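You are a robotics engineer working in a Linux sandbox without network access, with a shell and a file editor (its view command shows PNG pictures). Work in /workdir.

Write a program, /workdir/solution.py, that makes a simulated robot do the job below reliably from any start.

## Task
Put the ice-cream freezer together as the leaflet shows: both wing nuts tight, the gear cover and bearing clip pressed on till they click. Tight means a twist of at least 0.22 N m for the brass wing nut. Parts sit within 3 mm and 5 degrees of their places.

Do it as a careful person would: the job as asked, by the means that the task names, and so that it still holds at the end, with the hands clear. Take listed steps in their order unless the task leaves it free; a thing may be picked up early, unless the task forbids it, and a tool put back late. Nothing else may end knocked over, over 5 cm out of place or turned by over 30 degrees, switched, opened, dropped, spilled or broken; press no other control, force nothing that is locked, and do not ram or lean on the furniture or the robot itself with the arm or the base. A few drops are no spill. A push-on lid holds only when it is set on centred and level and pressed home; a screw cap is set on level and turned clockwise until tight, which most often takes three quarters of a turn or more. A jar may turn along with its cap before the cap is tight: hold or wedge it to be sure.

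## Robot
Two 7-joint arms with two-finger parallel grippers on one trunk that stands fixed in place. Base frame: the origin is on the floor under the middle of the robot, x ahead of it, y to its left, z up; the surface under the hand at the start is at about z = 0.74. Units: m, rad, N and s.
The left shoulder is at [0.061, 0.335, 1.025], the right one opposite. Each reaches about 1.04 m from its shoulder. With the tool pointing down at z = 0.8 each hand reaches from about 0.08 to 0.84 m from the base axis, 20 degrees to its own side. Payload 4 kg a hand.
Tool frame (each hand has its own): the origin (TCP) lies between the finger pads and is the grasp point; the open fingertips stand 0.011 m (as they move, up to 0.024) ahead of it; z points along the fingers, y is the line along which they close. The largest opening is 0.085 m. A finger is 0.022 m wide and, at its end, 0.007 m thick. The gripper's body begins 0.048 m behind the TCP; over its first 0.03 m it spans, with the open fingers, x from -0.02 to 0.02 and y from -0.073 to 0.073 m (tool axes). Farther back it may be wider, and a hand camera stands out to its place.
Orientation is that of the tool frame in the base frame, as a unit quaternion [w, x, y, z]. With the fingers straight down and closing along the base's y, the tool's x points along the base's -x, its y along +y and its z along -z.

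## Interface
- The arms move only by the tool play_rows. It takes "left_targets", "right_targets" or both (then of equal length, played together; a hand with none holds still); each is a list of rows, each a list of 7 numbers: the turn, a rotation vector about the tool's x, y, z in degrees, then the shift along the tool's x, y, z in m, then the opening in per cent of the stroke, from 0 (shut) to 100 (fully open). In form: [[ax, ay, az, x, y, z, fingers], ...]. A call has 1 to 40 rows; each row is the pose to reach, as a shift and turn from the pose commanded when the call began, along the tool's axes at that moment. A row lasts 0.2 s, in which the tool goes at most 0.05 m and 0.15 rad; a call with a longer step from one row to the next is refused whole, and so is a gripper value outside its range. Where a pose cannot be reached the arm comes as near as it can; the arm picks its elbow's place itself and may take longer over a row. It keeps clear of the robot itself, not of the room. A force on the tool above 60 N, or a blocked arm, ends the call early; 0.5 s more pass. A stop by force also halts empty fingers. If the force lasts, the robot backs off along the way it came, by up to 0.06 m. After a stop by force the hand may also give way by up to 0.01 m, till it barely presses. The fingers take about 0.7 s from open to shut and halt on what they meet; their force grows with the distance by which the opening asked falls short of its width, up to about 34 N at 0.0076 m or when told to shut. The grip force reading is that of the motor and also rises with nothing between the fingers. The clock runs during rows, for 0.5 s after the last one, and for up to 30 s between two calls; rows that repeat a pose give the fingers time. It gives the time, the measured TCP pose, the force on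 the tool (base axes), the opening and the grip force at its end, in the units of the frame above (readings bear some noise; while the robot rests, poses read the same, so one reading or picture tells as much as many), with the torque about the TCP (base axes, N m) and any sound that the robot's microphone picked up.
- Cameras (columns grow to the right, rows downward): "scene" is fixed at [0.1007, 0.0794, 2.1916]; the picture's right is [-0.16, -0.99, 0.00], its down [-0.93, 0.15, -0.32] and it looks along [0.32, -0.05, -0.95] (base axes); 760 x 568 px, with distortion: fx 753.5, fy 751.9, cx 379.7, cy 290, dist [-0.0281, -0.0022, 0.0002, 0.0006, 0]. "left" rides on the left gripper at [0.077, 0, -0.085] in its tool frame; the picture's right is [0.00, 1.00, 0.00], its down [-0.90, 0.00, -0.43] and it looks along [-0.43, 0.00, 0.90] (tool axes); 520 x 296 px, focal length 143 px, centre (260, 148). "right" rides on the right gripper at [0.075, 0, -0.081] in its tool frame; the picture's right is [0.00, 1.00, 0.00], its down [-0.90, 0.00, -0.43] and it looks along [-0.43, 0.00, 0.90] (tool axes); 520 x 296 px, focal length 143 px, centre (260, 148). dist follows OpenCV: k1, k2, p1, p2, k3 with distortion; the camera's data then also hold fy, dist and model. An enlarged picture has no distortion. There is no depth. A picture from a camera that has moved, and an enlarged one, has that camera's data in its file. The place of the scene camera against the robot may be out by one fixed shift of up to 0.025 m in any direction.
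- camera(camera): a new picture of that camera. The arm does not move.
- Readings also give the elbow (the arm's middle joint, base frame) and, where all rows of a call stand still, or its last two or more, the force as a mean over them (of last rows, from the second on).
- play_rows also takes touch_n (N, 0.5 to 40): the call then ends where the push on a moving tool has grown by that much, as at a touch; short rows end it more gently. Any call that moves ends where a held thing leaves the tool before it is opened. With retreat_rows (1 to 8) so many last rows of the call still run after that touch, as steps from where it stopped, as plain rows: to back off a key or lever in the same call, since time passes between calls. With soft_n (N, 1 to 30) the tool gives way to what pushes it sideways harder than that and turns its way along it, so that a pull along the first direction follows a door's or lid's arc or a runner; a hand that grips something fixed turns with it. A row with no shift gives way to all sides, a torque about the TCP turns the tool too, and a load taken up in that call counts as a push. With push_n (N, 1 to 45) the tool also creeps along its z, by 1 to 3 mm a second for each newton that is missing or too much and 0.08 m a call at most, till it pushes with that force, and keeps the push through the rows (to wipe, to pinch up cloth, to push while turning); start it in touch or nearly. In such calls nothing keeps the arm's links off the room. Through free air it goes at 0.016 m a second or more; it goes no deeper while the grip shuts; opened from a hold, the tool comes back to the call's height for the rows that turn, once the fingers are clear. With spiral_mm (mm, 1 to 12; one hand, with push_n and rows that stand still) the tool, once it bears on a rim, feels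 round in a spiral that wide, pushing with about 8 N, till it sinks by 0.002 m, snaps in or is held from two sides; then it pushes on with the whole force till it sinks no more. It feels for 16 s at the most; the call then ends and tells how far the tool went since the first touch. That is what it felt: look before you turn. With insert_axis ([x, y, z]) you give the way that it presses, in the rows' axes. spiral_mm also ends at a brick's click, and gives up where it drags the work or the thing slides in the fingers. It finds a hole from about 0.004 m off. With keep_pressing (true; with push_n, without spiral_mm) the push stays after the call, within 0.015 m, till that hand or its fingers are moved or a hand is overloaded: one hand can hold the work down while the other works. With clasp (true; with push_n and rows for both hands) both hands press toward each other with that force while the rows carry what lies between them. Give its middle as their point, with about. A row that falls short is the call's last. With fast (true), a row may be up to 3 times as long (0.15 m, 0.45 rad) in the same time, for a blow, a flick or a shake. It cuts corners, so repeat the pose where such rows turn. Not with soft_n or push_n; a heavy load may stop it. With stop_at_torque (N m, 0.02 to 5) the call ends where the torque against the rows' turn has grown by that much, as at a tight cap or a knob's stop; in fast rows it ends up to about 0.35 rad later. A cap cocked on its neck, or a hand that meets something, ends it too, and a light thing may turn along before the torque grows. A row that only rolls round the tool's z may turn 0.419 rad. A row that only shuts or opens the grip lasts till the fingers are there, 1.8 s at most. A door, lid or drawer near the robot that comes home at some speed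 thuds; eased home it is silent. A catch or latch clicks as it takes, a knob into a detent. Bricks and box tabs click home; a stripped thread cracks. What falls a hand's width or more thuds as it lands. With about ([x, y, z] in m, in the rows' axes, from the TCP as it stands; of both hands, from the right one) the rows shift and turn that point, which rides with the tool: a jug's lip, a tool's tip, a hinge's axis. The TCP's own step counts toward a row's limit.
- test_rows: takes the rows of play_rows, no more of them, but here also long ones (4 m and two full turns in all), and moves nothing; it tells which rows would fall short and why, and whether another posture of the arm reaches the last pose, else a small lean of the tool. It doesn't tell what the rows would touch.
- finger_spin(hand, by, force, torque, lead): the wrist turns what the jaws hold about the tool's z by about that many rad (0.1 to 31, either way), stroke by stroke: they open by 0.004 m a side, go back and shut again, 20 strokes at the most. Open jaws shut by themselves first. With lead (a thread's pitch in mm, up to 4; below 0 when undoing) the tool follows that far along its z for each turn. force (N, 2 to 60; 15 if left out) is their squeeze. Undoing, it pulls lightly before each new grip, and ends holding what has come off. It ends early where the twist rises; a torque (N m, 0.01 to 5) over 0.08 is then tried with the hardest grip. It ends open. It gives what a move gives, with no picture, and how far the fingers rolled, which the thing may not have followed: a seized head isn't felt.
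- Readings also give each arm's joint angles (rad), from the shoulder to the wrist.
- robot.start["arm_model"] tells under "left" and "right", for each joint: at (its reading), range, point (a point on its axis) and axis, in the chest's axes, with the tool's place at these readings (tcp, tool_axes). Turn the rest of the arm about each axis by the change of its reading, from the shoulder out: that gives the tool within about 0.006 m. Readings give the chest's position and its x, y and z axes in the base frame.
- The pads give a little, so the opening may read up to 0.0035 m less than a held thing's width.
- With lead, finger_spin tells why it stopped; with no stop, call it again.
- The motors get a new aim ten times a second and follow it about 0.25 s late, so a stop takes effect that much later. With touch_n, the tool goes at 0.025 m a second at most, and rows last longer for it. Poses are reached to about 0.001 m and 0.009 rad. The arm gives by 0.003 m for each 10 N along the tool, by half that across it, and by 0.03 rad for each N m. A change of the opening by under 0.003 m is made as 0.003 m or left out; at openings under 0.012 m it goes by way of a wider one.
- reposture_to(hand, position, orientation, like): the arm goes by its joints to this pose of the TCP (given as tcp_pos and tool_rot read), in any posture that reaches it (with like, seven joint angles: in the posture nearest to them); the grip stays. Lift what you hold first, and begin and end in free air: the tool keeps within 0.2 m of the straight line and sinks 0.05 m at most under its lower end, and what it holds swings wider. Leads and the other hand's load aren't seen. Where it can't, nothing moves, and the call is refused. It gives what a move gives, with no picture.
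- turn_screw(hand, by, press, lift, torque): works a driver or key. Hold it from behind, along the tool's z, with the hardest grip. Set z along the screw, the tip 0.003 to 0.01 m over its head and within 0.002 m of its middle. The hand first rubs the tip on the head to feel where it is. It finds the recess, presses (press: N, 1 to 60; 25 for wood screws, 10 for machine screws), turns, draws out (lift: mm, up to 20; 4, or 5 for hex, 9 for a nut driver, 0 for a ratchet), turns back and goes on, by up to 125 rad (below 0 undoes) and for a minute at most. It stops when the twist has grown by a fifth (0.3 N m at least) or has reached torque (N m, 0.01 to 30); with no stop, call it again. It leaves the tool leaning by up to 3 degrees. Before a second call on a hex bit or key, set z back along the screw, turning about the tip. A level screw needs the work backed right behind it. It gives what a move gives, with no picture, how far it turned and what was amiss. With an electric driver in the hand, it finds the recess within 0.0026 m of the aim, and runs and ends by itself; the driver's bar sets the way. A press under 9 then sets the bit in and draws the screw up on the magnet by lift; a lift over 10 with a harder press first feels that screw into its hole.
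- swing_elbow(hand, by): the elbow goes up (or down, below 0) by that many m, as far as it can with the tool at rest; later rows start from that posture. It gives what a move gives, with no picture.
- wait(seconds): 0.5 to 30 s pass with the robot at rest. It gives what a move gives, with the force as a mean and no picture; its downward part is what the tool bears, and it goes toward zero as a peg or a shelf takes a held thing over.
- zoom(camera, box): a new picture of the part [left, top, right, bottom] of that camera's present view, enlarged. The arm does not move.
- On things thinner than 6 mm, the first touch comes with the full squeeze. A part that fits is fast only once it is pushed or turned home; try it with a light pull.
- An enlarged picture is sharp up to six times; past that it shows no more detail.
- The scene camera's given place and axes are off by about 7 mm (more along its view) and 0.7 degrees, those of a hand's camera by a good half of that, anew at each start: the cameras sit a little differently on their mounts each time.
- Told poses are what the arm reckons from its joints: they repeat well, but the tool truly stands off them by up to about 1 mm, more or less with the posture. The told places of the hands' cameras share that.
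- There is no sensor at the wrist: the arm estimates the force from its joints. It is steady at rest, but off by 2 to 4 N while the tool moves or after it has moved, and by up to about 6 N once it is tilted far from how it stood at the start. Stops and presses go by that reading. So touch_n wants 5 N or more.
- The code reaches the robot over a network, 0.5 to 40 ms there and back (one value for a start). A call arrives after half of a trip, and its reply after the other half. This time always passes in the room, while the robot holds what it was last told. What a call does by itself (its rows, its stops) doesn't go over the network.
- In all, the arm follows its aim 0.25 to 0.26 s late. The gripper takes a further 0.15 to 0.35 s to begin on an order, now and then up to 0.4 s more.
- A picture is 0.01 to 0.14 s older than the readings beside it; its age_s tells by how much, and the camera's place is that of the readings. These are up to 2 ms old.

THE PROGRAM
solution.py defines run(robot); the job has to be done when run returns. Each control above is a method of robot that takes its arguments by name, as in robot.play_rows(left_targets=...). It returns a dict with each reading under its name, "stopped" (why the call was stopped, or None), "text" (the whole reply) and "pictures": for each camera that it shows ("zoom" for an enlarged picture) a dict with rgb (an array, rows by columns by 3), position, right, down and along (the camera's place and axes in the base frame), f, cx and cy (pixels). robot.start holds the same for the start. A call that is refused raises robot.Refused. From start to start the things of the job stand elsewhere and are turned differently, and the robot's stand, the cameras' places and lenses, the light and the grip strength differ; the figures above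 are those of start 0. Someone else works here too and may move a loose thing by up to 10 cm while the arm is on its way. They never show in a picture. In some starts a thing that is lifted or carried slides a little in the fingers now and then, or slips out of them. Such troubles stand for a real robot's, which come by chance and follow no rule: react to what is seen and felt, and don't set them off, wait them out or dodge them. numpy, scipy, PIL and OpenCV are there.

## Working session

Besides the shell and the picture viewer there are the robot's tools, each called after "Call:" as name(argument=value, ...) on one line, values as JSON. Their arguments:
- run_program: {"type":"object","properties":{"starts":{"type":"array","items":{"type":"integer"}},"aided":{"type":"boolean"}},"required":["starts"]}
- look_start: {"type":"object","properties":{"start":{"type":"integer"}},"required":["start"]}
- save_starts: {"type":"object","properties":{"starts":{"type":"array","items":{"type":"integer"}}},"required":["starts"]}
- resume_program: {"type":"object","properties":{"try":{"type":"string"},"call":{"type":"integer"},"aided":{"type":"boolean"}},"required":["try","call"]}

Start 0 reads:
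time: 0.0
left_tcp_pos: [0.4474, 0.1067, 1.1247]
left_tool_rot: [0.0, 0.0, 1.0, 0.0]
left_ft_force: [0.0, 0.0, 0.0]
left_ft_torque: [0.0, 0.0, 0.0]
left_grip_width: 0.0851
left_gripper_force: 0.1
left_joint angles: [0.26, 0.351, -0.405, 1.206, 0.136, 1.611, 2.503]
left_elbow: [0.1988, 0.299, 1.4208]
right_tcp_pos: [0.4954, -0.2238, 1.0576]
right_tool_rot: [0.001, 0.001, 1.0, 0.0]
right_ft_force: [0.0, 0.0, 0.0]
right_ft_torque: [0.0, 0.0, 0.0]
right_grip_width: 0.0851
right_gripper_force: 0.1
right_joint angles: [-0.389, 0.524, -1.051, 1.388, 0.45, 1.482, 2.501]
right_elbow: [0.2469, -0.4159, 1.3921]
chest position: [-0.0, -0.0, 1.0248]
chest axes: [[1.0, -0.0002, 0.0], [0.0002, 1.0, 0.0], [0.0, 0.0, 1.0]]
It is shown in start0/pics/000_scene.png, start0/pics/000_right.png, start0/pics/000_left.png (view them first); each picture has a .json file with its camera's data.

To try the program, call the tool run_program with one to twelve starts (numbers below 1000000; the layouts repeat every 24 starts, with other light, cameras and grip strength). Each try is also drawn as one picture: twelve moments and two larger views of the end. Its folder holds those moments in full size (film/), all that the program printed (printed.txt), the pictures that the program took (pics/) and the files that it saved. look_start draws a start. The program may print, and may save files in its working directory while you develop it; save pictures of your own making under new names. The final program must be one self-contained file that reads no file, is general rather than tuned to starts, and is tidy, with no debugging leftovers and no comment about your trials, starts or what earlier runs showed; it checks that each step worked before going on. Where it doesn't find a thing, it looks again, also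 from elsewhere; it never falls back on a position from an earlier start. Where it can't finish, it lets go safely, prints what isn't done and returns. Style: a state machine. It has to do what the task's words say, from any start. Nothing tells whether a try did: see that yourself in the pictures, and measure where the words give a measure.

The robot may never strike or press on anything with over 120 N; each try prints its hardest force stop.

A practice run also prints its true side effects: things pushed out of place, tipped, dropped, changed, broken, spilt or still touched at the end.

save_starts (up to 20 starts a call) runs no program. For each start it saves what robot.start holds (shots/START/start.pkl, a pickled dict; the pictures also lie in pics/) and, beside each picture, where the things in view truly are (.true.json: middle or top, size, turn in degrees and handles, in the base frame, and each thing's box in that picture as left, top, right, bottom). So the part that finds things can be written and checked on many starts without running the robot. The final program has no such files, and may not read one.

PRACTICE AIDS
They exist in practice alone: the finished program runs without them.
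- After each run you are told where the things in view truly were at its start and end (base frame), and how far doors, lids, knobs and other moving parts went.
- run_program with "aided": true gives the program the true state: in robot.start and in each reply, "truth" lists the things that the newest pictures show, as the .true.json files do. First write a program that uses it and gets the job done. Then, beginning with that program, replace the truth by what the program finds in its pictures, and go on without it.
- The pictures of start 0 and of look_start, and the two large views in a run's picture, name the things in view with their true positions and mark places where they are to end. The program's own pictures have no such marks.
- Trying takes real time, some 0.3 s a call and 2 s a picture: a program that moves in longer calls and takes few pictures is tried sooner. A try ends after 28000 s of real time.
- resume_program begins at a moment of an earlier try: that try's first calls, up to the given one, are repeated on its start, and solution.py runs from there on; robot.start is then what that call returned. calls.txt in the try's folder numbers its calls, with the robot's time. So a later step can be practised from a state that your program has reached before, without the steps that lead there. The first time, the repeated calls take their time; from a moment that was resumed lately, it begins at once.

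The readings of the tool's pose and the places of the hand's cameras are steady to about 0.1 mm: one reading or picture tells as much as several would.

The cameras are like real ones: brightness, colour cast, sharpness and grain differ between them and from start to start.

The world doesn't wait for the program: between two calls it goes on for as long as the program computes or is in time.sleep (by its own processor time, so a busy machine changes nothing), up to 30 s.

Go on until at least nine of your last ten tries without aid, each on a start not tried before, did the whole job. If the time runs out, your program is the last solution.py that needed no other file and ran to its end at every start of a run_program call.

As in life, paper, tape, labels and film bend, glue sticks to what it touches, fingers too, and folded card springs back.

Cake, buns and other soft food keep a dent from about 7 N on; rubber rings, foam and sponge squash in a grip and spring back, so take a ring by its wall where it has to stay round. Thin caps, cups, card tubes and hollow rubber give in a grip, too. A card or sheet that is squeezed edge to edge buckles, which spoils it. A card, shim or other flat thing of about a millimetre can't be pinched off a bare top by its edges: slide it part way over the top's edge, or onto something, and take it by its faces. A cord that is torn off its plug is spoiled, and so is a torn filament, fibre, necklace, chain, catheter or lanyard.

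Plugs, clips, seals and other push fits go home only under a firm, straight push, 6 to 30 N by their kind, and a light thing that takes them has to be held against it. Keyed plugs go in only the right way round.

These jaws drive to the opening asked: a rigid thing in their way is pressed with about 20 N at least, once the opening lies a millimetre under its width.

```bash
cd /workdir; ls -laR . | head -50; cat start0/pics/*.json; nproc; free -g; python3 -c "import numpy, scipy, cv2, PIL; print(numpy.__version__, scipy.__version__, cv2.__version__, PIL.__version__)"; python3 --version
```

```text
.:
total 16
drwxr-xr-x  4 agent agent 4096 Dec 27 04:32 .
drwxr-xr-x 22 root  root  4096 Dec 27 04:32 ..
drwxr-xr-x  2 agent agent 4096 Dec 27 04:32 pics
drwxr-xr-x  3 agent agent 4096 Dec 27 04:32 start0

./pics:
total 8
drwxr-xr-x 2 agent agent 4096 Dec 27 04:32 .
drwxr-xr-x 4 agent agent 4096 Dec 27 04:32 ..

./start0:
total 12
drwxr-xr-x 3 agent agent 4096 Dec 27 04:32 .
drwxr-xr-x 4 agent agent 4096 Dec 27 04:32 ..
drwxr-xr-x 2 agent agent 4096 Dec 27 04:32 pics

./start0/pics:
total 1040
drwxr-xr-x 2 agent agent   4096 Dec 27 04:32 .
drwxr-xr-x 3 agent agent   4096 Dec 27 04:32 ..
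-rw-r--r-- 1 agent agent    195 Jan  1  1970 000_left.json
-rw-r--r-- 1 agent agent 245409 Jan  1  1970 000_left.png
-rw-r--r-- 1 agent agent    196 Jan  1  1970 000_right.json
-rw-r--r-- 1 agent agent 236602 Jan  1  1970 000_right.png
-rw-r--r-- 1 agent agent    277 Jan  1  1970 000_scene.json
-rw-r--r-- 1 agent agent 558945 Jan  1  1970 000_scene.png
{"position": [0.3704, 0.1058, 1.2091], "right": [0.0008, 1.0, 0.0007], "down": [0.9029, -0.0011, 0.4297], "along": [0.4297, 0.0003, -0.9029], "f": 143.0, "cx": 260.0, "cy": 148.0, "age_s": 0.026}{"position": [0.4196, -0.2223, 1.1394], "right": [0.0015, 1.0, 0.0012], "down": [0.9025, -0.0019, 0.4305], "along": [0.4305, 0.0005, -0.9025], "f": 143.0, "cx": 260.0, "cy": 148.0, "age_s": 0.035}{"position": [0.1007, 0.0794, 2.1916], "right": [-0.1636, -0.9865, 0.0], "down": [-0.9344, 0.155, -0.3208], "along": [0.3165, -0.0525, -0.9471], "f": 753.5, "cx": 379.7, "cy": 290.0, "fy": 751.9, "dist": [-0.0281, -0.0022, 0.0002, 0.0006, 0], "model": "radial", "age_s": 0.021}2
               total        used        free      shared  buff/cache   available
Mem:               3           0           3           0           0           3
Swap:              0           0           0
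2.3.5 1.16.1 4.12.0 12.3.0
Python 3.13.15
```

View /workdir/start0/pics/000_scene.png

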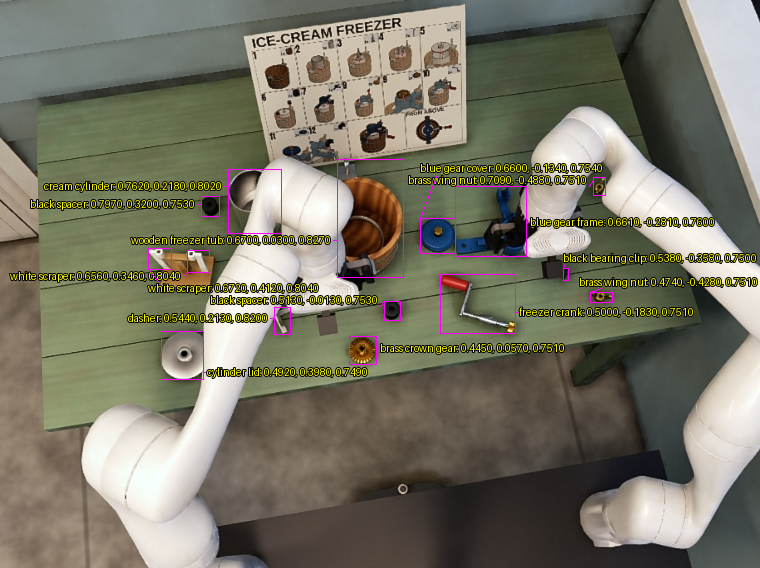

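View /workdir/start0/pics/000_left.png

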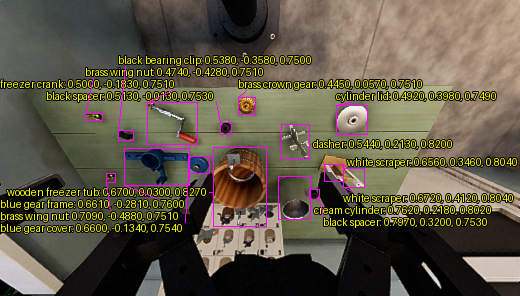

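View /workdir/start0/pics/000_right.png

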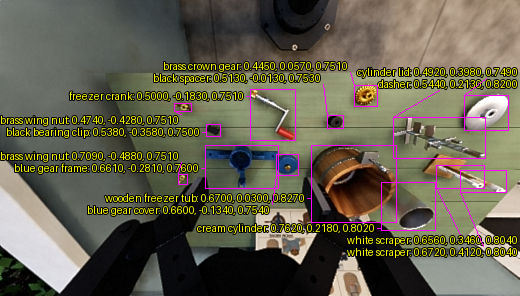

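Call:
save_starts(starts=[0,1,2,3,4,5,6,7,8,9,10,11])

```text
shots/0: start.pkl, pics/000_scene.true.json, pics/000_right.true.json, pics/000_left.true.json
shots/1: start.pkl, pics/000_scene.true.json, pics/000_right.true.json, pics/000_left.true.json
shots/2: start.pkl, pics/000_scene.true.json, pics/000_right.true.json, pics/000_left.true.json
shots/3: start.pkl, pics/000_scene.true.json, pics/000_right.true.json, pics/000_left.true.json
shots/4: start.pkl, pics/000_scene.true.json, pics/000_right.true.json, pics/000_left.true.json
shots/5: start.pkl, pics/000_scene.true.json, pics/000_right.true.json, pics/000_left.true.json
shots/6: start.pkl, pics/000_scene.true.json, pics/000_right.true.json, pics/000_left.true.json
shots/7: start.pkl, pics/000_scene.true.json, pics/000_right.true.json, pics/000_left.true.json
shots/8: start.pkl, pics/000_scene.true.json, pics/000_right.true.json, pics/000_left.true.json
shots/9: start.pkl, pics/000_scene.true.json, pics/000_right.true.json, pics/000_left.true.json
shots/10: start.pkl, pics/000_scene.true.json, pics/000_right.true.json, pics/000_left.true.json
shots/11: start.pkl, pics/000_scene.true.json, pics/000_right.true.json, pics/000_left.true.json
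```

```bash
cd /workdir; ls -laR shots/0; cat shots/0/pics/000_scene.true.json; echo; python3 -c "
import pickle
d=pickle.load(open('shots/0/start.pkl','rb'))
for k,v in d.items():
    if k=='pictures':
        for c,p in v.items():
            print(c,{a:(b if a!='rgb' else b.shape) for a,b in p.items()})
    else: print(k,':',v)
"
```

```text
shots/0:
total 2184
drwxr-xr-x  3 agent agent    4096 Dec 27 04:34 .
drwxr-xr-x 14 agent agent    4096 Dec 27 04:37 ..
drwxr-xr-x  2 agent agent    4096 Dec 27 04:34 pics
-rw-r--r--  1 agent agent 2223350 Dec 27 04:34 start.pkl

shots/0/pics:
total 1016
drwxr-xr-x 2 agent agent   4096 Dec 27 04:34 .
drwxr-xr-x 3 agent agent   4096 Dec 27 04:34 ..
-rw-r--r-- 1 agent agent    195 Jan  1  1970 000_left.json
-rw-r--r-- 1 agent agent 229527 Jan  1  1970 000_left.png
-rw-r--r-- 1 agent agent   2633 Jan  1  1970 000_left.true.json
-rw-r--r-- 1 agent agent    196 Jan  1  1970 000_right.json
-rw-r--r-- 1 agent agent 218456 Jan  1  1970 000_right.png
-rw-r--r-- 1 agent agent   2603 Jan  1  1970 000_right.true.json
-rw-r--r-- 1 agent agent    277 Jan  1  1970 000_scene.json
-rw-r--r-- 1 agent agent 549938 Jan  1  1970 000_scene.png
-rw-r--r-- 1 agent agent   2635 Jan  1  1970 000_scene.true.json
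{"time_s": 0.0, "things": [{"name": "wooden freezer tub", "centre": [0.67, 0.03, 0.827], "size": [0.232, 0.176, 0.175], "yaw": 1.0, "tilt": 0, "foot_top_z": [0.74, 0.915], "box": [337, 159, 403, 277]}, {"name": "cream cylinder", "centre": [0.762, 0.218, 0.802], "size": [0.092, 0.092, 0.125], "yaw": 106.0, "tilt": 0, "foot_top_z": [0.74, 0.865], "box": [228, 169, 281, 233]}, {"name": "dasher", "centre": [0.544, 0.213, 0.82], "size": [0.082, 0.082, 0.16], "yaw": -73.0, "tilt": 0, "foot_top_z": [0.74, 0.9], "box": [274, 307, 290, 334]}, {"name": "white scraper", "centre": [0.656, 0.346, 0.804], "size": [0.027, 0.014, 0.092], "yaw": -103.0, "tilt": 4, "foot_top_z": [0.757, 0.851], "box": [187, 250, 209, 272]}, {"name": "white scraper", "centre": [0.672, 0.412, 0.804], "size": [0.027, 0.014, 0.092], "yaw": 77.0, "tilt": 4, "foot_top_z": [0.757, 0.851], "box": [148, 248, 171, 269]}, {"name": "cylinder lid", "centre": [0.492, 0.398, 0.749], "size": [0.094, 0.094, 0.019], "yaw": -170.0, "tilt": 0, "foot_top_z": [0.74, 0.759], "box": [161, 331, 203, 379]}, {"name": "blue gear frame", "centre": [0.661, -0.281, 0.76], "size": [0.228, 0.138, 0.04], "yaw": -92.0, "tilt": 0, "foot_top_z": [0.74, 0.78], "box": [455, 186, 526, 256]}, {"name": "black spacer", "centre": [0.513, -0.013, 0.753], "size": [0.03, 0.03, 0.026], "yaw": 69.0, "tilt": 0, "foot_top_z": [0.74, 0.766], "box": [384, 301, 400, 320]}, {"name": "black spacer", "centre": [0.797, 0.32, 0.753], "size": [0.03, 0.03, 0.026], "yaw": -106.0, "tilt": 0, "foot_top_z": [0.74, 0.766], "box": [201, 196, 219, 216]}, {"name": "brass crown gear", "centre": [0.445, 0.057, 0.751], "size": [0.048, 0.048, 0.022], "yaw": -50.0, "tilt": 0, "foot_top_z": [0.74, 0.762], "box": [349, 336, 376, 364]}, {"name": "freezer crank", "centre": [0.5, -0.183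, 0.751], "size": [0.023, 0.164, 0.076], "yaw": 131.0, "tilt": 95, "foot_top_z": [0.733, 0.769], "box": [440, 274, 515, 333]}, {"name": "brass wing nut", "centre": [0.709, -0.488, 0.751], "size": [0.042, 0.018, 0.022], "yaw": -36.0, "tilt": 0, "foot_top_z": [0.74, 0.762], "box": [593, 177, 605, 195]}, {"name": "brass wing nut", "centre": [0.474, -0.428, 0.751], "size": [0.042, 0.018, 0.022], "yaw": 68.0, "tilt": 0, "foot_top_z": [0.74, 0.762], "box": [590, 292, 612, 302]}, {"name": "blue gear cover", "centre": [0.66, -0.134, 0.754], "size": [0.073, 0.073, 0.029], "yaw": -77.0, "tilt": 0, "foot_top_z": [0.74, 0.769], "box": [420, 218, 455, 253]}, {"name": "black bearing clip", "centre": [0.538, -0.358, 0.75], "size": [0.032, 0.018, 0.02], "yaw": 62.0, "tilt": 0, "foot_top_z": [0.74, 0.76], "box": [563, 268, 568, 280]}]}
stopped : None
text : time: 0.0
left_tcp_pos: [0.4474, 0.1067, 1.1247]
left_tool_rot: [0.0, 0.0, 1.0, 0.0]
left_ft_force: [0.0, 0.0, 0.0]
left_ft_torque: [0.0, 0.0, 0.0]
left_grip_width: 0.0851
left_gripper_force: 0.1
left_joint angles: [0.26, 0.351, -0.405, 1.206, 0.136, 1.611, 2.503]
left_elbow: [0.1988, 0.299, 1.4208]
right_tcp_pos: [0.4954, -0.2238, 1.0576]
right_tool_rot: [0.001, 0.001, 1.0, 0.0]
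right_ft_force: [0.0, 0.0, 0.0]
right_ft_torque: [0.0, 0.0, 0.0]
right_grip_width: 0.0851
right_gripper_force: 0.1
right_joint angles: [-0.389, 0.524, -1.051, 1.388, 0.45, 1.482, 2.501]
right_elbow: [0.2469, -0.4159, 1.3921]
chest position: [-0.0, -0.0, 1.0248]
chest axes: [[1.0, -0.0002, 0.0], [0.0002, 1.0, 0.0], [0.0, 0.0, 1.0]]
time : 0.0
left_tcp_pos : [0.4474, 0.1067, 1.1247]
left_tool_rot : [0.0, 0.0, 1.0, 0.0]
left_ft_force : [0.0, 0.0, 0.0]
left_ft_torque : [0.0, 0.0, 0.0]
left_grip_width : 0.0851
left_gripper_force : 0.1
left_joint angles : [0.26, 0.351, -0.405, 1.206, 0.136, 1.611, 2.503]
left_elbow : [0.1988, 0.299, 1.4208]
right_tcp_pos : [0.4954, -0.2238, 1.0576]
right_tool_rot : [0.001, 0.001, 1.0, 0.0]
right_ft_force : [0.0, 0.0, 0.0]
right_ft_torque : [0.0, 0.0, 0.0]
right_grip_width : 0.0851
right_gripper_force : 0.1
right_joint angles : [-0.389, 0.524, -1.051, 1.388, 0.45, 1.482, 2.501]
right_elbow : [0.2469, -0.4159, 1.3921]
chest position : [-0.0, -0.0, 1.0248]
chest axes : [[1.0, -0.0002, 0.0], [0.0002, 1.0, 0.0], [0.0, 0.0, 1.0]]
scene {'position': array([0.1007, 0.0794, 2.1916]), 'right': array([-0.1636, -0.9865,  0.    ]), 'down': array([-0.9344,  0.155 , -0.3208]), 'along': array([ 0.3165, -0.0525, -0.9471]), 'f': 753.5, 'cx': 379.7, 'cy': 290.0, 'fy': 751.9, 'dist': array([-0.0281, -0.0022,  0.0002,  0.0006,  0.    ]), 'model': 'radial', 'age_s': 0.021, 'rgb': (568, 760, 3)}
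right {'position': array([ 0.4196, -0.2223,  1.1394]), 'right': array([0.0015, 1.    , 0.0012]), 'down': array([ 0.9025, -0.0019,  0.4305]), 'along': array([ 4.305e-01,  5.000e-04, -9.025e-01]), 'f': 143.0, 'cx': 260.0, 'cy': 148.0, 'age_s': 0.035, 'rgb': (296, 520, 3)}
left {'position': array([0.3704, 0.1058, 1.2091]), 'right': array([8.e-04, 1.e+00, 7.e-04]), 'down': array([ 0.9029, -0.0011,  0.4297]), 'along': array([ 4.297e-01,  3.000e-04, -9.029e-01]), 'f': 143.0, 'cx': 260.0, 'cy': 148.0, 'age_s': 0.026, 'rgb': (296, 520, 3)}
arm_model : {'left': {'at': [0.26058, 0.35116, -0.40561, 1.2062, 0.13648, 1.61042, 2.5035], 'range': [[-3.05433, 3.05433], [-2.19911, 2.19911], [-3.05433, 3.05433], [0.03491, 2.53073], [-3.05433, 3.05433], [-2.04204, 2.04204], [-3.05433, 3.05433]], 'point': [[0.06, 0.33, -0.1284], [0.0614, 0.3352, 0.0], [0.133, 0.3227, 0.1975], [0.1991, 0.299, 0.3959], [0.3626, 0.1699, 0.405], [0.4475, 0.1066, 0.4092], [0.4474, 0.1065, 0.2418]], 'axis': [[0.0, 0.0, -1.0], [0.2576, 0.9663, 0.0], [0.3324, -0.0886, 0.939], [0.5947, 0.7924, -0.1357], [0.8024, -0.5954, 0.0395], [0.5959, 0.8031, 0.0003], [0.0001, 0.0002, -1.0]], 'slides': [False, False, False, False, False, False, False], 'tcp': [0.4474, 0.1066, 0.0997], 'tool_axes': [[-1.0, 0.0003, -0.0001], [0.0003, 1.0, 0.0002], [0.0001, 0.0002, -1.0]]}, 'right': {'at': [-0.38851, 0.52412, -1.04999, 1.38823, 0.45117, 1.48144, 2.50123], 'range': [[-3.05433, 3.05433], [-2.19911, 2.19911], [-3.05433, 3.05433], [0.03491, 2.53073], [-3.05433, 3.05433], [-2.04204, 2.04204], [-3.05433, 3.05433]], 'point': [[0.06, -0.33, -0.1284], [0.058, -0.335, 0.0], [0.153, -0.3808, 0.1821], [0.2472, -0.4159, 0.367], [0.4106, -0.2872, 0.3515], [0.4951, -0.2241, 0.3422], [0.4953, -0.2238, 0.1748]], 'axis': [[0.0, 0.0, 1.0], [0.3788, 0.9255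, 0.0], [-0.4632, 0.1896, -0.8657], [-0.5065, 0.7449, 0.4342], [-0.7992, -0.5946, 0.0877], [-0.5969, 0.8023, -0.0002], [-0.0013, -0.0007, 1.0]], 'slides': [False, False, False, False, False, False, False], 'tcp': [0.4954, -0.2237, 0.0327], 'tool_axes': [[-1.0, 0.0008, -0.0013], [0.0008, 1.0, 0.0007], [0.0013, 0.0007, -1.0]]}}
```

Call:
save_starts(starts=[12,13,14,15,16,17,18,19,20,21,22,23])

```text
shots/12: start.pkl, pics/000_scene.true.json, pics/000_right.true.json, pics/000_left.true.json
shots/13: start.pkl, pics/000_scene.true.json, pics/000_right.true.json, pics/000_left.true.json
shots/14: start.pkl, pics/000_scene.true.json, pics/000_right.true.json, pics/000_left.true.json
shots/15: start.pkl, pics/000_scene.true.json, pics/000_right.true.json, pics/000_left.true.json
shots/16: start.pkl, pics/000_scene.true.json, pics/000_right.true.json, pics/000_left.true.json
shots/17: start.pkl, pics/000_scene.true.json, pics/000_right.true.json, pics/000_left.true.json
shots/18: start.pkl, pics/000_scene.true.json, pics/000_right.true.json, pics/000_left.true.json
shots/19: start.pkl, pics/000_scene.true.json, pics/000_right.true.json, pics/000_left.true.json
shots/20: start.pkl, pics/000_scene.true.json, pics/000_right.true.json, pics/000_left.true.json
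shots/21: start.pkl, pics/000_scene.true.json, pics/000_right.true.json, pics/000_left.true.json
shots/22: start.pkl, pics/000_scene.true.json, pics/000_right.true.json, pics/000_left.true.json
shots/23: start.pkl, pics/000_scene.true.json, pics/000_right.true.json, pics/000_left.true.json
```

```bash
cd /workdir; python3 -c "
from PIL import Image
for j in range(4):
    W=Image.new('RGB',(760*3,480*2))
    for i in range(6):
        im=Image.open(f'shots/{j*6+i}/pics/000_scene.png').crop((0,0,760,480))
        W.paste(im,((i%3)*760,(i//3)*480))
    W.save(f'pics/m{j}.png')
"
python3 -c "
import json
for s in range(24):
    print('start',s)
    d={}
    for c in ['scene','left','right']:
        for t in json.load(open(f'shots/{s}/pics/000_{c}.true.json'))['things']:
            d[(t['name'],tuple(t['centre']))]=t
    if s<4:
      for k in sorted(d):
        t=d[k]; print('  ',t['name'],t['centre'],t['size'],t['yaw'],t['tilt'],t['foot_top_z'])
    else:
      print(len(d),[ (t['name'],t['centre'],t['yaw'],t['foot_top_z']) for t in d.values() if 'tub' in t['name'] or 'frame' in t['name']])
"
```

```text
start 0
   black bearing clip [0.538, -0.358, 0.75] [0.032, 0.018, 0.02] 62.0 0 [0.74, 0.76]
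   black spacer [0.513, -0.013, 0.753] [0.03, 0.03, 0.026] 69.0 0 [0.74, 0.766]
   black spacer [0.797, 0.32, 0.753] [0.03, 0.03, 0.026] -106.0 0 [0.74, 0.766]
   blue gear cover [0.66, -0.134, 0.754] [0.073, 0.073, 0.029] -77.0 0 [0.74, 0.769]
   blue gear frame [0.661, -0.281, 0.76] [0.228, 0.138, 0.04] -92.0 0 [0.74, 0.78]
   brass crown gear [0.445, 0.057, 0.751] [0.048, 0.048, 0.022] -50.0 0 [0.74, 0.762]
   brass wing nut [0.474, -0.428, 0.751] [0.042, 0.018, 0.022] 68.0 0 [0.74, 0.762]
   brass wing nut [0.709, -0.488, 0.751] [0.042, 0.018, 0.022] -36.0 0 [0.74, 0.762]
   cream cylinder [0.762, 0.218, 0.802] [0.092, 0.092, 0.125] 106.0 0 [0.74, 0.865]
   cylinder lid [0.492, 0.398, 0.749] [0.094, 0.094, 0.019] -170.0 0 [0.74, 0.759]
   dasher [0.544, 0.213, 0.82] [0.082, 0.082, 0.16] -73.0 0 [0.74, 0.9]
   freezer crank [0.5, -0.183, 0.751] [0.023, 0.164, 0.076] 131.0 95 [0.733, 0.769]
   white scraper [0.656, 0.346, 0.804] [0.027, 0.014, 0.092] -103.0 4 [0.757, 0.851]
   white scraper [0.672, 0.412, 0.804] [0.027, 0.014, 0.092] 77.0 4 [0.757, 0.851]
   wooden freezer tub [0.67, 0.03, 0.827] [0.232, 0.176, 0.175] 1.0 0 [0.74, 0.915]
start 1
   black bearing clip [0.846, -0.146, 0.75] [0.032, 0.018, 0.02] -115.0 0 [0.74, 0.76]
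   black spacer [0.437, 0.346, 0.753] [0.03, 0.03, 0.026] -58.0 0 [0.74, 0.766]
   black spacer [0.47, 0.288, 0.753] [0.03, 0.03, 0.026] 168.0 0 [0.74, 0.766]
   blue gear cover [0.761, -0.003, 0.754] [0.073, 0.073, 0.029] -51.0 0 [0.74, 0.769]
   blue gear frame [0.627, -0.232, 0.76] [0.228, 0.138, 0.04] 85.0 0 [0.74, 0.78]
   brass crown gear [0.44, 0.009, 0.751] [0.048, 0.048, 0.022] 60.0 0 [0.74, 0.762]
   brass wing nut [0.47, -0.08, 0.751] [0.042, 0.018, 0.022] -54.0 0 [0.74, 0.762]
   brass wing nut [0.766, -0.381, 0.751] [0.042, 0.018, 0.022] -103.0 0 [0.74, 0.762]
   cream cylinder [0.759, 0.172, 0.802] [0.092, 0.092, 0.125] 95.0 0 [0.74, 0.865]
   cylinder lid [0.541, 0.371, 0.749] [0.094, 0.094, 0.019] -2.0 0 [0.74, 0.759]
   dasher [0.559, 0.231, 0.82] [0.082, 0.082, 0.16] 154.0 0 [0.74, 0.9]
   freezer crank [0.455, -0.225, 0.751] [0.023, 0.164, 0.076] 161.0 95 [0.733, 0.769]
   white scraper [0.712, 0.395, 0.804] [0.027, 0.014, 0.092] 106.0 4 [0.757, 0.851]
   white scraper [0.731, 0.33, 0.804] [0.027, 0.014, 0.092] -74.0 4 [0.757, 0.851]
   wooden freezer tub [0.6, 0.03, 0.827] [0.232, 0.176, 0.175] -90.0 0 [0.74, 0.915]
start 2
   black bearing clip [0.798, -0.264, 0.75] [0.032, 0.018, 0.02] -61.0 0 [0.74, 0.76]
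   black spacer [0.523, 0.139, 0.753] [0.03, 0.03, 0.026] -124.0 0 [0.74, 0.766]
   black spacer [0.793, 0.359, 0.753] [0.03, 0.03, 0.026] 82.0 0 [0.74, 0.766]
   blue gear cover [0.439, -0.005, 0.754] [0.073, 0.073, 0.029] 8.0 0 [0.74, 0.769]
   blue gear frame [0.641, -0.213, 0.76] [0.228, 0.138, 0.04] -109.0 0 [0.74, 0.78]
   brass crown gear [0.455, -0.386, 0.751] [0.048, 0.048, 0.022] -1.0 0 [0.74, 0.762]
   brass wing nut [0.681, -0.039, 0.751] [0.042, 0.018, 0.022] 74.0 0 [0.74, 0.762]
   brass wing nut [0.828, -0.354, 0.751] [0.042, 0.018, 0.022] -62.0 0 [0.74, 0.762]
   cream cylinder [0.689, 0.298, 0.802] [0.092, 0.092, 0.125] -99.0 0 [0.74, 0.865]
   cylinder lid [0.484, 0.409, 0.749] [0.094, 0.094, 0.019] 123.0 0 [0.74, 0.759]
   dasher [0.511, 0.266, 0.82] [0.082, 0.082, 0.16] -60.0 0 [0.74, 0.9]
   drying stand [0.609, 0.436, 0.792] [0.1, 0.07, 0.104] -93.0 0 [0.74, 0.844]
   freezer crank [0.463, -0.194, 0.751] [0.023, 0.164, 0.076] 161.0 95 [0.733, 0.769]
   white scraper [0.607, 0.402, 0.804] [0.027, 0.014, 0.092] -93.0 4 [0.757, 0.851]
   white scraper [0.61, 0.47, 0.804] [0.027, 0.014, 0.092] 87.0 4 [0.757, 0.851]
   wooden freezer tub [0.715, 0.104, 0.827] [0.232, 0.176, 0.175] 5.0 0 [0.74, 0.915]
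start 3
   black bearing clip [0.81, 0.0, 0.75] [0.032, 0.018, 0.02] 111.0 0 [0.74, 0.76]
   black spacer [0.445, 0.284, 0.753] [0.03, 0.03, 0.026] -130.0 0 [0.74, 0.766]
   black spacer [0.452, 0.195, 0.753] [0.03, 0.03, 0.026] 12.0 0 [0.74, 0.766]
   blue gear cover [0.799, 0.163, 0.754] [0.073, 0.073, 0.029] 161.0 0 [0.74, 0.769]
   blue gear frame [0.691, -0.162, 0.76] [0.228, 0.138, 0.04] -98.0 0 [0.74, 0.78]
   brass crown gear [0.468, 0.068, 0.751] [0.048, 0.048, 0.022] -22.0 0 [0.74, 0.762]
   brass wing nut [0.64, -0.442, 0.751] [0.042, 0.018, 0.022] 23.0 0 [0.74, 0.762]
   brass wing nut [0.832, -0.128, 0.751] [0.042, 0.018, 0.022] 155.0 0 [0.74, 0.762]
   cream cylinder [0.717, 0.301, 0.802] [0.092, 0.092, 0.125] 108.0 0 [0.74, 0.865]
   cylinder lid [0.506, 0.477, 0.749] [0.094, 0.094, 0.019] -98.0 0 [0.74, 0.759]
   dasher [0.567, 0.321, 0.82] [0.082, 0.082, 0.16] 33.0 0 [0.74, 0.9]
   freezer crank [0.502, -0.195, 0.751] [0.023, 0.164, 0.076] 143.0 95 [0.733, 0.769]
   white scraper [0.715, 0.474, 0.804] [0.027, 0.014, 0.092] 103.0 4 [0.757, 0.851]
   white scraper [0.731, 0.408, 0.804] [0.027, 0.014, 0.092] -77.0 4 [0.757, 0.851]
   wooden freezer tub [0.623, 0.1, 0.827] [0.232, 0.176, 0.175] -95.0 0 [0.74, 0.915]
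start 4
15 [('wooden freezer tub', [0.596, 0.062, 0.827], -91.0, [0.74, 0.915]), ('blue gear frame', [0.69, -0.203, 0.76], -86.0, [0.74, 0.78])]
start 5
15 [('wooden freezer tub', [0.6, 0.08, 0.827], -90.0, [0.74, 0.915]), ('blue gear frame', [0.727, -0.339, 0.76], -97.0, [0.74, 0.78])]
start 6
15 [('wooden freezer tub', [0.625, 0.069, 0.827], -84.0, [0.74, 0.915]), ('blue gear frame', [0.7, -0.196, 0.76], -81.0, [0.74, 0.78])]
start 7
15 [('wooden freezer tub', [0.676, 0.101, 0.827], -7.0, [0.74, 0.915]), ('blue gear frame', [0.682, -0.143, 0.76], -94.0, [0.74, 0.78])]
start 8
15 [('wooden freezer tub', [0.6, -0.07, 0.827], -90.0, [0.74, 0.915]), ('blue gear frame', [0.675, -0.345, 0.76], 167.0, [0.74, 0.78])]
start 9
16 [('wooden freezer tub', [0.629, -0.069, 0.827], -97.0, [0.74, 0.915]), ('blue gear frame', [0.699, -0.364, 0.76], -90.0, [0.74, 0.78])]
start 10
15 [('wooden freezer tub', [0.576, 0.07, 0.827], -91.0, [0.74, 0.915]), ('blue gear frame', [0.682, -0.193, 0.76], -94.0, [0.74, 0.78])]
start 11
15 [('wooden freezer tub', [0.627, 0.102, 0.827], -87.0, [0.74, 0.915]), ('blue gear frame', [0.797, -0.243, 0.76], -85.0, [0.74, 0.78])]
start 12
15 [('wooden freezer tub', [0.652, 0.086, 0.827], 16.0, [0.74, 0.915]), ('blue gear frame', [0.685, -0.178, 0.76], -91.0, [0.74, 0.78])]
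start 13
15 [('wooden freezer tub', [0.65, 0.08, 0.827], -90.0, [0.74, 0.915]), ('blue gear frame', [0.776, -0.211, 0.76], -86.0, [0.74, 0.78])]
start 14
15 [('wooden freezer tub', [0.634, -0.044, 0.827], -79.0, [0.74, 0.915]), ('blue gear frame', [0.896, -0.403, 0.76], -73.0, [0.74, 0.78])]
start 15
15 [('wooden freezer tub', [0.722, 0.06, 0.827], 4.0, [0.74, 0.915]), ('blue gear frame', [0.661, -0.178, 0.76], -85.0, [0.74, 0.78])]
start 16
16 [('wooden freezer tub', [0.559, -0.006, 0.827], 177.0, [0.74, 0.915]), ('blue gear frame', [0.858, -0.42, 0.76], -61.0, [0.74, 0.78])]
start 17
15 [('wooden freezer tub', [0.638, 0.072, 0.827], -87.0, [0.74, 0.915]), ('blue gear frame', [0.724, -0.199, 0.76], -91.0, [0.74, 0.78])]
start 18
15 [('wooden freezer tub', [0.621, 0.1, 0.827], -89.0, [0.74, 0.915]), ('blue gear frame', [0.754, -0.382, 0.76], 116.0, [0.74, 0.78])]
start 19
15 [('wooden freezer tub', [0.58, 0.064, 0.827], -90.0, [0.74, 0.915]), ('blue gear frame', [0.676, -0.203, 0.76], -92.0, [0.74, 0.78])]
start 20
15 [('wooden freezer tub', [0.657, -0.027, 0.827], -87.0, [0.74, 0.915]), ('blue gear frame', [0.85, -0.477, 0.76], -78.0, [0.74, 0.78])]
start 21
15 [('wooden freezer tub', [0.6, 0.08, 0.827], -90.0, [0.74, 0.915]), ('blue gear frame', [0.667, -0.182, 0.76], -75.0, [0.74, 0.78])]
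start 22
15 [('wooden freezer tub', [0.659, 0.083, 0.827], 6.0, [0.74, 0.915]), ('blue gear frame', [0.667, -0.188, 0.76], -111.0, [0.74, 0.78])]
start 23
15 [('wooden freezer tub', [0.65, 0.034, 0.827], -91.0, [0.74, 0.915]), ('blue gear frame', [0.774, -0.27, 0.76], -84.0, [0.74, 0.78])]
```

View /workdir/pics/m0.png

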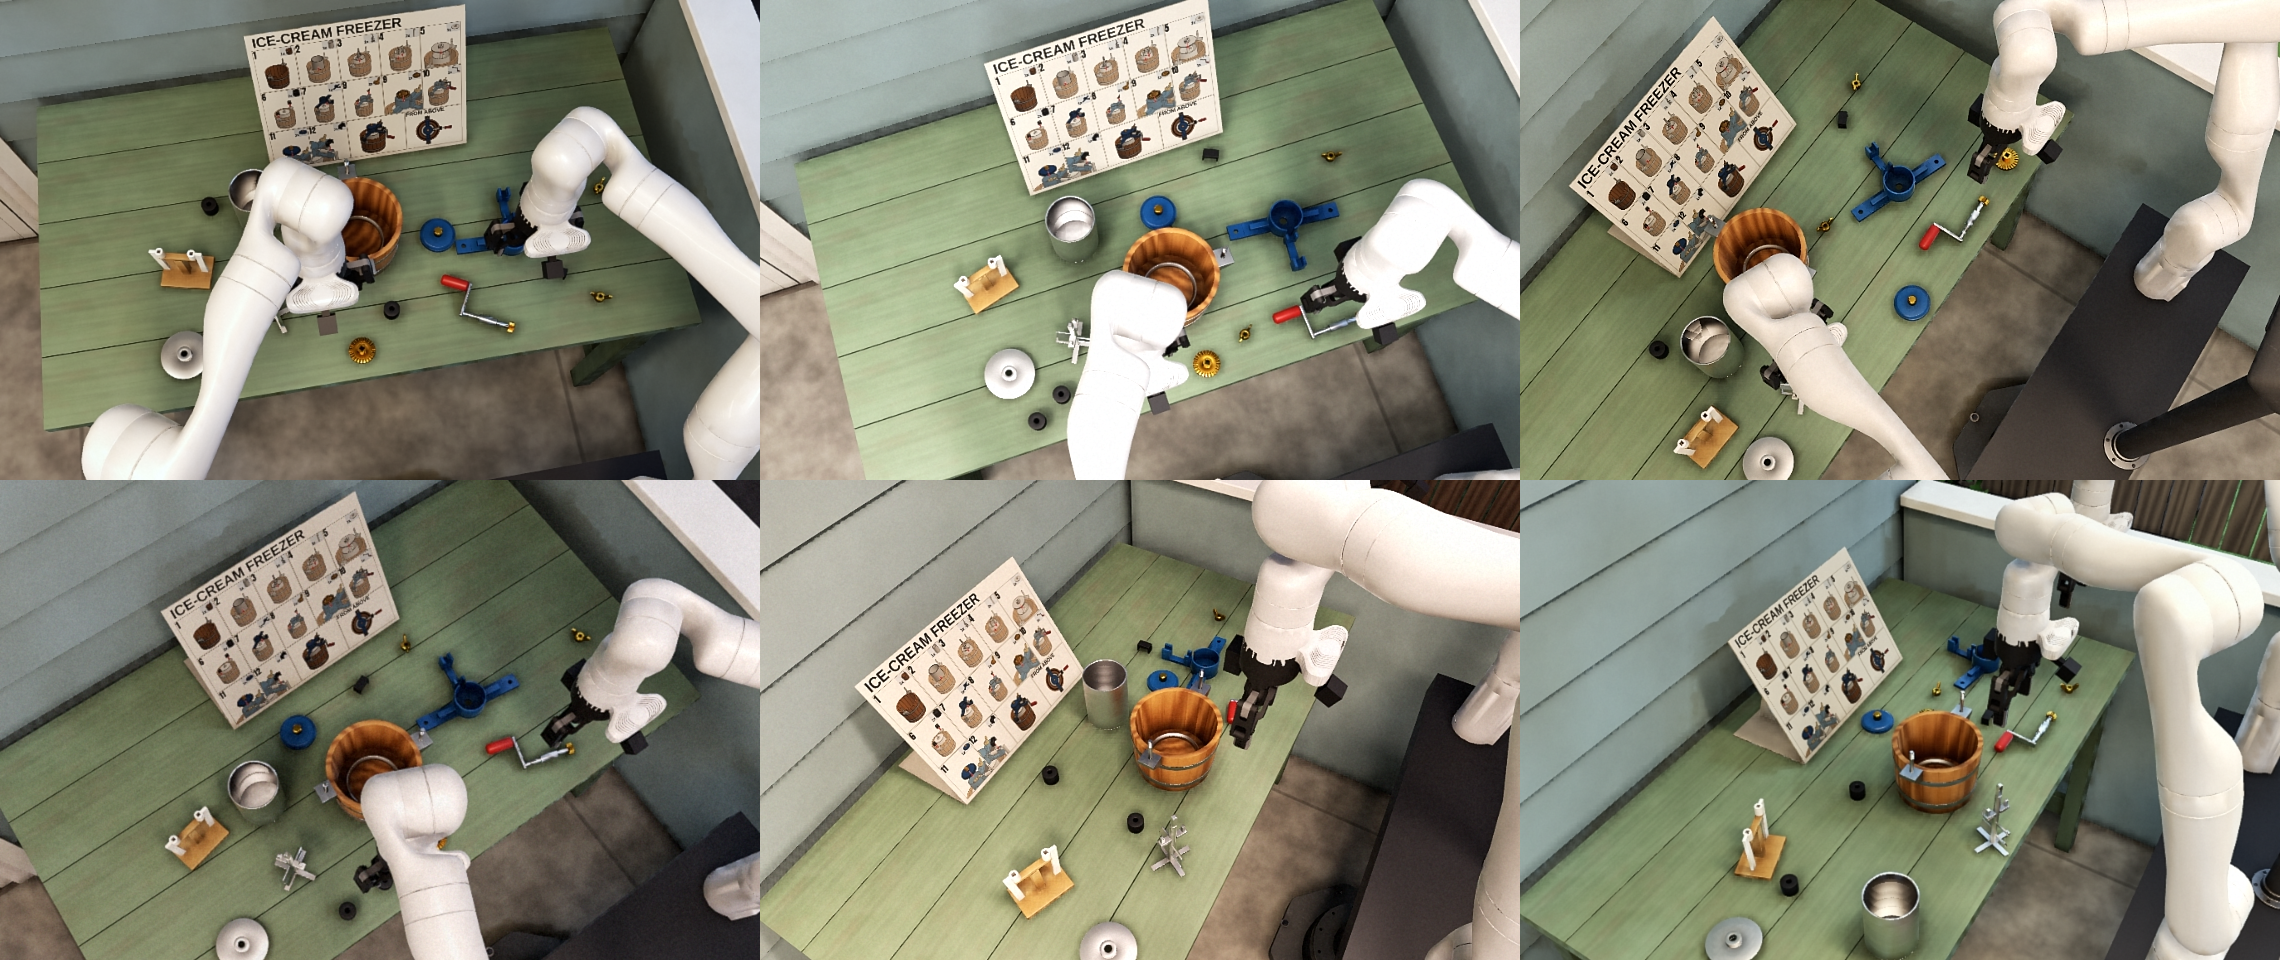

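```bash
cd /workdir; python3 -c "
from PIL import Image
W=Image.new('RGB',(380*6,284*3))
for i in range(18):
    im=Image.open(f'shots/{6+i}/pics/000_scene.png').resize((380,284),Image.LANCZOS)
    W.paste(im,((i%6)*380,(i//6)*284))
W.save(f'pics/m1.png')
"
python3 -c "
import json,pickle,numpy as np
from collections import defaultdict
R=defaultdict(list)
for s in range(24):
    d={}
    for c in ['scene','left','right']:
        for t in json.load(open(f'shots/{s}/pics/000_{c}.true.json'))['things']:
            d[(t['name'],tuple(t['centre']))]=t
    for t in d.values(): R[t['name']].append(t['centre']+[t['yaw'],t['tilt']])
    st=pickle.load(open(f'shots/{s}/start.pkl','rb'))
    print(s,st['left_tcp_pos'],st['left_tool_rot'],st['right_tcp_pos'],st['right_tool_rot'],st['chest position'],st['pictures']['scene']['position'],st['pictures']['scene']['f'],st['pictures']['left']['f'],st['pictures']['right']['f'],st['pictures']['left']['rgb'].shape)
for k,v in R.items():
    v=np.array(v); print(k,len(v),v.min(0),v.max(0))
print(np.array(R['freezer crank']))
"
cat > solution.py <<'EOF'
import numpy as np
from PIL import Image
def run(robot):
    print(robot.start.keys())
    for i,b in enumerate([[240,0,480,180],[245,40,370,125],[345,20,470,110],[255,95,380,175],[350,70,475,155]]):
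        r=robot.zoom(camera="scene",box=b)
        p=r["pictures"]["zoom"]
        print(r["text"],{k:(v if k!='rgb' else v.shape) for k,v in p.items()})
    r=robot.zoom(camera="left",box=[200,130,290,230])
    p=r["pictures"]["zoom"]
    print(r["text"],{k:(v if k!='rgb' else v.shape) for k,v in p.items()})
    r=robot.zoom(camera="right",box=[200,130,290,200])
    p=r["pictures"]["zoom"]
    print(r["text"],{k:(v if k!='rgb' else v.shape) for k,v in p.items()})
    r=robot.camera(camera="right")
    print(r.keys(), r["text"])
    r=robot.play_rows(left_targets=[[0,0,0,0,0,0.01,100]])
    print(r.keys(), r["text"], r["pictures"].keys())
    r=robot.test_rows(left_targets=[[0,0,0,-0.6,0,0.2,100]])
    print(r)
EOF
```

```text
0 [0.4474, 0.1067, 1.1247] [0.0, 0.0, 1.0, 0.0] [0.4954, -0.2238, 1.0576] [0.001, 0.001, 1.0, 0.0] [-0.0, -0.0, 1.0248] [0.1007 0.0794 2.1916] 753.5 143.0 143.0 (296, 520, 3)
1 [0.4364, 0.1449, 1.0553] [0.0, 0.0, 1.0, 0.0] [0.4247, -0.175, 1.072] [0.0, 0.0, 1.0, 0.0] [-0.0001, 0.0, 1.0248] [0.2437 0.2006 2.1742] 753.5 143.0 143.0 (296, 520, 3)
2 [0.4898, 0.2355, 1.0235] [0.0, -0.001, 1.0, 0.0] [0.4129, -0.2031, 1.0797] [0.0, 0.001, 1.0, 0.0] [0.0, -0.0001, 1.0248] [0.2095 0.3666 2.1787] 742.7 143.0 143.0 (296, 520, 3)
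3 [0.4144, 0.199, 1.1234] [0.0, 0.0, 1.0, 0.0] [0.4366, -0.1458, 1.1016] [0.001, 0.0, 1.0, 0.0] [-0.0001, 0.0001, 1.0248] [0.261  0.3457 2.1796] 753.5 143.0 143.0 (296, 520, 3)
4 [0.4328, 0.155, 1.0633] [0.0, 0.0, 1.0, 0.0] [0.4441, -0.3133, 1.0931] [0.001, 0.0, 1.0, 0.0] [0.0001, 0.0001, 1.025] [0.3419 0.6495 1.6464] 518.8 143.0 143.0 (296, 520, 3)
5 [0.4393, 0.1343, 1.0639] [0.0, 0.001, 1.0, 0.0] [0.4827, -0.2498, 1.0564] [0.0, 0.001, 1.0, 0.001] [0.0001, -0.0001, 1.0246] [0.117  1.0113 1.8423] 742.2 143.0 143.0 (296, 520, 3)
6 [0.4309, 0.1607, 1.1135] [0.001, 0.0, 1.0, 0.0] [0.4311, -0.1602, 1.1277] [0.0, 0.0, 1.0, 0.0] [0.0, 0.0001, 1.025] [ 0.2277 -0.2355  2.1663] 753.5 143.0 143.0 (296, 520, 3)
7 [0.423, 0.1816, 1.0982] [0.0, 0.0, 1.0, 0.0] [0.4279, -0.1679, 1.0776] [-0.001, 0.0, 1.0, 0.0] [-0.0001, 0.0001, 1.0249] [0.4088 0.1585 1.8523] 654.6 143.0 143.0 (296, 520, 3)
8 [0.4737, 0.5611, 1.0586] [0.0, 0.0, 1.0, 0.0] [0.4792, -0.3633, 1.107] [0.002, -0.002, 1.0, -0.002] [-0.0001, -0.0, 1.025] [0.3824 0.083  1.9509] 568.2 143.0 143.0 (296, 520, 3)
9 [0.4517, 0.0874, 1.0419] [0.0, 0.0, 1.0, 0.0] [0.4236, -0.3413, 1.1185] [0.001, 0.001, 1.0, 0.0] [-0.0001, -0.0, 1.0248] [0.2972 0.1349 1.8586] 727.9 143.0 143.0 (296, 520, 3)
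10 [0.4204, 0.1863, 1.1278] [0.0, 0.0, 1.0, 0.0] [0.4637, -0.2835, 1.0241] [0.001, 0.0, 1.0, -0.001] [-0.0001, -0.0, 1.0246] [0.3409 0.1064 1.8555] 726.3 143.0 143.0 (296, 520, 3)
11 [0.4266, 0.1722, 1.0691] [0.001, -0.001, 1.0, 0.0] [0.4212, -0.1847, 1.115] [0.001, 0.0, 1.0, 0.0] [-0.0, 0.0001, 1.0249] [0.346  0.1273 1.887 ] 686.1 143.0 143.0 (296, 520, 3)
12 [0.438, 0.1399, 1.1227] [0.0, 0.0, 1.0, 0.0] [0.4919, -0.2318, 1.0251] [0.001, 0.001, 1.0, 0.0] [0.0, -0.0001, 1.0248] [0.3584 0.1427 1.844 ] 593.9 143.0 143.0 (296, 520, 3)
13 [0.4374, 0.1418, 1.1083] [-0.001, -0.001, 1.0, 0.0] [0.5008, -0.2111, 1.0308] [0.001, 0.0, 1.0, 0.001] [0.0, 0.0001, 1.0249] [0.4475 0.1197 1.859 ] 748.9 143.0 143.0 (296, 520, 3)
14 [0.4433, 0.1235, 1.1117] [0.001, 0.001, 1.0, 0.0] [0.3885, -0.246, 1.1301] [0.001, 0.0, 1.0, 0.001] [-0.0001, -0.0003, 1.0248] [0.4057 0.2323 1.9251] 531.8 143.0 143.0 (296, 520, 3)
15 [0.4255, 0.1744, 1.0717] [0.0, 0.0, 1.0, 0.0] [0.4828, -0.25, 1.0298] [0.0, 0.0, 1.0, 0.0] [0.0, -0.0001, 1.0248] [0.2835 0.3847 2.1186] 753.5 143.0 143.0 (296, 520, 3)
16 [0.5408, 0.0534, 1.1125] [0.0, 0.0, 1.0, 0.0] [0.3899, -0.2443, 1.1262] [0.001, 0.001, 1.0, 0.0] [0.0, 0.0001, 1.0248] [0.1971 0.1454 2.2212] 753.5 143.0 143.0 (296, 520, 3)
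17 [0.4234, 0.181, 1.1293] [0.0, -0.001, 1.0, 0.0] [0.4225, -0.1805, 1.1011] [0.0, -0.001, 1.0, 0.0] [0.0001, 0.0, 1.0249] [ 0.4391 -0.2425  1.868 ] 544.8 143.0 143.0 (296, 520, 3)
18 [0.4449, 0.1167, 1.0553] [0.0, 0.001, 1.0, 0.001] [0.5018, -0.2077, 1.0243] [0.0, 0.0, 1.0, 0.0] [0.0001, -0.0001, 1.0248] [0.3602 0.2618 1.9016] 536.9 143.0 143.0 (296, 520, 3)
19 [0.4371, 0.1435, 1.0456] [0.0, 0.0, 1.0, 0.0] [0.4048, -0.2185, 1.1081] [0.001, 0.0, 1.0, 0.0] [-0.0001, 0.0001, 1.0249] [0.4224 0.0679 1.879 ] 677.3 143.0 143.0 (296, 520, 3)
20 [0.4439, 0.1194, 1.051] [0.0, 0.0, 1.0, 0.0] [0.4236, -0.3406, 1.1306] [0.001, 0.001, 1.0, 0.0] [-0.0002, 0.0001, 1.0249] [0.2736 0.2321 2.2435] 749.6 143.0 143.0 (296, 520, 3)
21 [0.4267, 0.1711, 1.0903] [0.0, 0.0, 1.0, 0.0] [0.432, -0.1578, 1.098] [0.003, -0.001, 1.0, -0.001] [-0.0001, -0.0, 1.0248] [0.4673 0.3521 1.7785] 564.0 143.0 143.0 (296, 520, 3)
22 [0.472, 0.2705, 1.0795] [0.0, -0.001, 1.0, -0.001] [0.4171, -0.1941, 1.1028] [0.001, 0.0, 1.0, 0.001] [-0.0001, -0.0001, 1.0247] [0.3829 0.0337 1.892 ] 633.7 143.0 143.0 (296, 520, 3)
23 [0.4397, 0.132, 1.0661] [-0.001, -0.003, 1.0, 0.0] [0.4675, -0.2775, 1.0412] [0.0, 0.002, 1.0, 0.001] [-0.0, -0.0001, 1.0246] [0.3501 0.0875 1.8595] 673.4 143.0 143.0 (296, 520, 3)
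wooden freezer tub 24 [ 5.59e-01 -7.00e-02  8.27e-01 -9.70e+01  0.00e+00] [7.22e-01 1.04e-01 8.27e-01 1.77e+02 0.00e+00]
cream cylinder 24 [ 4.54e-01  1.50e-02  8.02e-01 -1.79e+02  0.00e+00] [  0.859   0.435   0.802 147.      0.   ]
dasher 24 [ 4.34e-01 -2.60e-02  8.20e-01 -1.68e+02  0.00e+00] [  0.852   0.345   0.82  177.      0.   ]
white scraper 48 [   0.607    0.23     0.804 -117.       4.   ] [  0.801   0.544   0.804 119.      4.   ]
cylinder lid 24 [   0.484    0.209    0.749 -170.       0.   ] [  0.843   0.581   0.749 178.      0.   ]
blue gear frame 24 [   0.627   -0.477    0.76  -111.       0.   ] [ 8.96e-01 -1.43e-01  7.60e-01  1.67e+02  0.00e+00]
black spacer 48 [ 4.02e-01 -1.01e-01  7.53e-01 -1.80e+02  0.00e+00] [  0.819   0.543   0.753 180.      0.   ]
brass crown gear 24 [   0.44    -0.393    0.751 -155.       0.   ] [8.12e-01 1.41e-01 7.51e-01 1.55e+02 0.00e+00]
freezer crank 24 [  0.449  -0.341   0.751 131.     95.   ] [ 5.86e-01 -1.13e-01  7.51e-01  1.79e+02  9.50e+01]
brass wing nut 48 [   0.443   -0.557    0.751 -180.       0.   ] [8.66e-01 2.60e-02 7.51e-01 1.57e+02 0.00e+00]
blue gear cover 24 [   0.439   -0.42     0.754 -179.       0.   ] [8.67e-01 1.63e-01 7.54e-01 1.79e+02 0.00e+00]
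black bearing clip 24 [   0.499   -0.495    0.75  -177.       0.   ] [8.82e-01 5.60e-02 7.50e-01 1.72e+02 0.00e+00]
drying stand 3 [  0.609   0.263   0.792 -93.      0.   ] [  0.698   0.436   0.792 -72.      0.   ]
[[ 5.00e-01 -1.83e-01  7.51e-01  1.31e+02  9.50e+01]
 [ 4.55e-01 -2.25e-01  7.51e-01  1.61e+02  9.50e+01]
 [ 4.63e-01 -1.94e-01  7.51e-01  1.61e+02  9.50e+01]
 [ 5.02e-01 -1.95e-01  7.51e-01  1.43e+02  9.50e+01]
 [ 5.30e-01 -1.66e-01  7.51e-01  1.79e+02  9.50e+01]
 [ 5.03e-01 -1.49e-01  7.51e-01  1.58e+02  9.50e+01]
 [ 5.24e-01 -1.90e-01  7.51e-01  1.61e+02  9.50e+01]
 [ 4.63e-01 -1.13e-01  7.51e-01  1.50e+02  9.50e+01]
 [ 4.65e-01 -3.41e-01  7.51e-01  1.54e+02  9.50e+01]
 [ 5.53e-01 -3.31e-01  7.51e-01  1.69e+02  9.50e+01]
 [ 4.57e-01 -1.57e-01  7.51e-01  1.53e+02  9.50e+01]
 [ 4.65e-01 -1.48e-01  7.51e-01  1.63e+02  9.50e+01]
 [ 5.45e-01 -2.21e-01  7.51e-01  1.53e+02  9.50e+01]
 [ 5.14e-01 -1.66e-01  7.51e-01  1.62e+02  9.50e+01]
 [ 5.15e-01 -2.77e-01  7.51e-01  1.59e+02  9.50e+01]
 [ 5.02e-01 -1.72e-01  7.51e-01  1.66e+02  9.50e+01]
 [ 5.30e-01 -3.38e-01  7.51e-01  1.69e+02  9.50e+01]
 [ 5.86e-01 -2.39e-01  7.51e-01  1.62e+02  9.50e+01]
 [ 4.49e-01 -1.36e-01  7.51e-01  1.60e+02  9.50e+01]
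 [ 4.66e-01 -1.95e-01  7.51e-01  1.50e+02  9.50e+01]
 [ 5.25e-01 -2.52e-01  7.51e-01  1.61e+02  9.50e+01]
 [ 4.91e-01 -1.71e-01  7.51e-01  1.65e+02  9.50e+01]
 [ 4.75e-01 -1.74e-01  7.51e-01  1.57e+02  9.50e+01]
 [ 5.10e-01 -2.07e-01  7.51e-01  1.66e+02  9.50e+01]]
```

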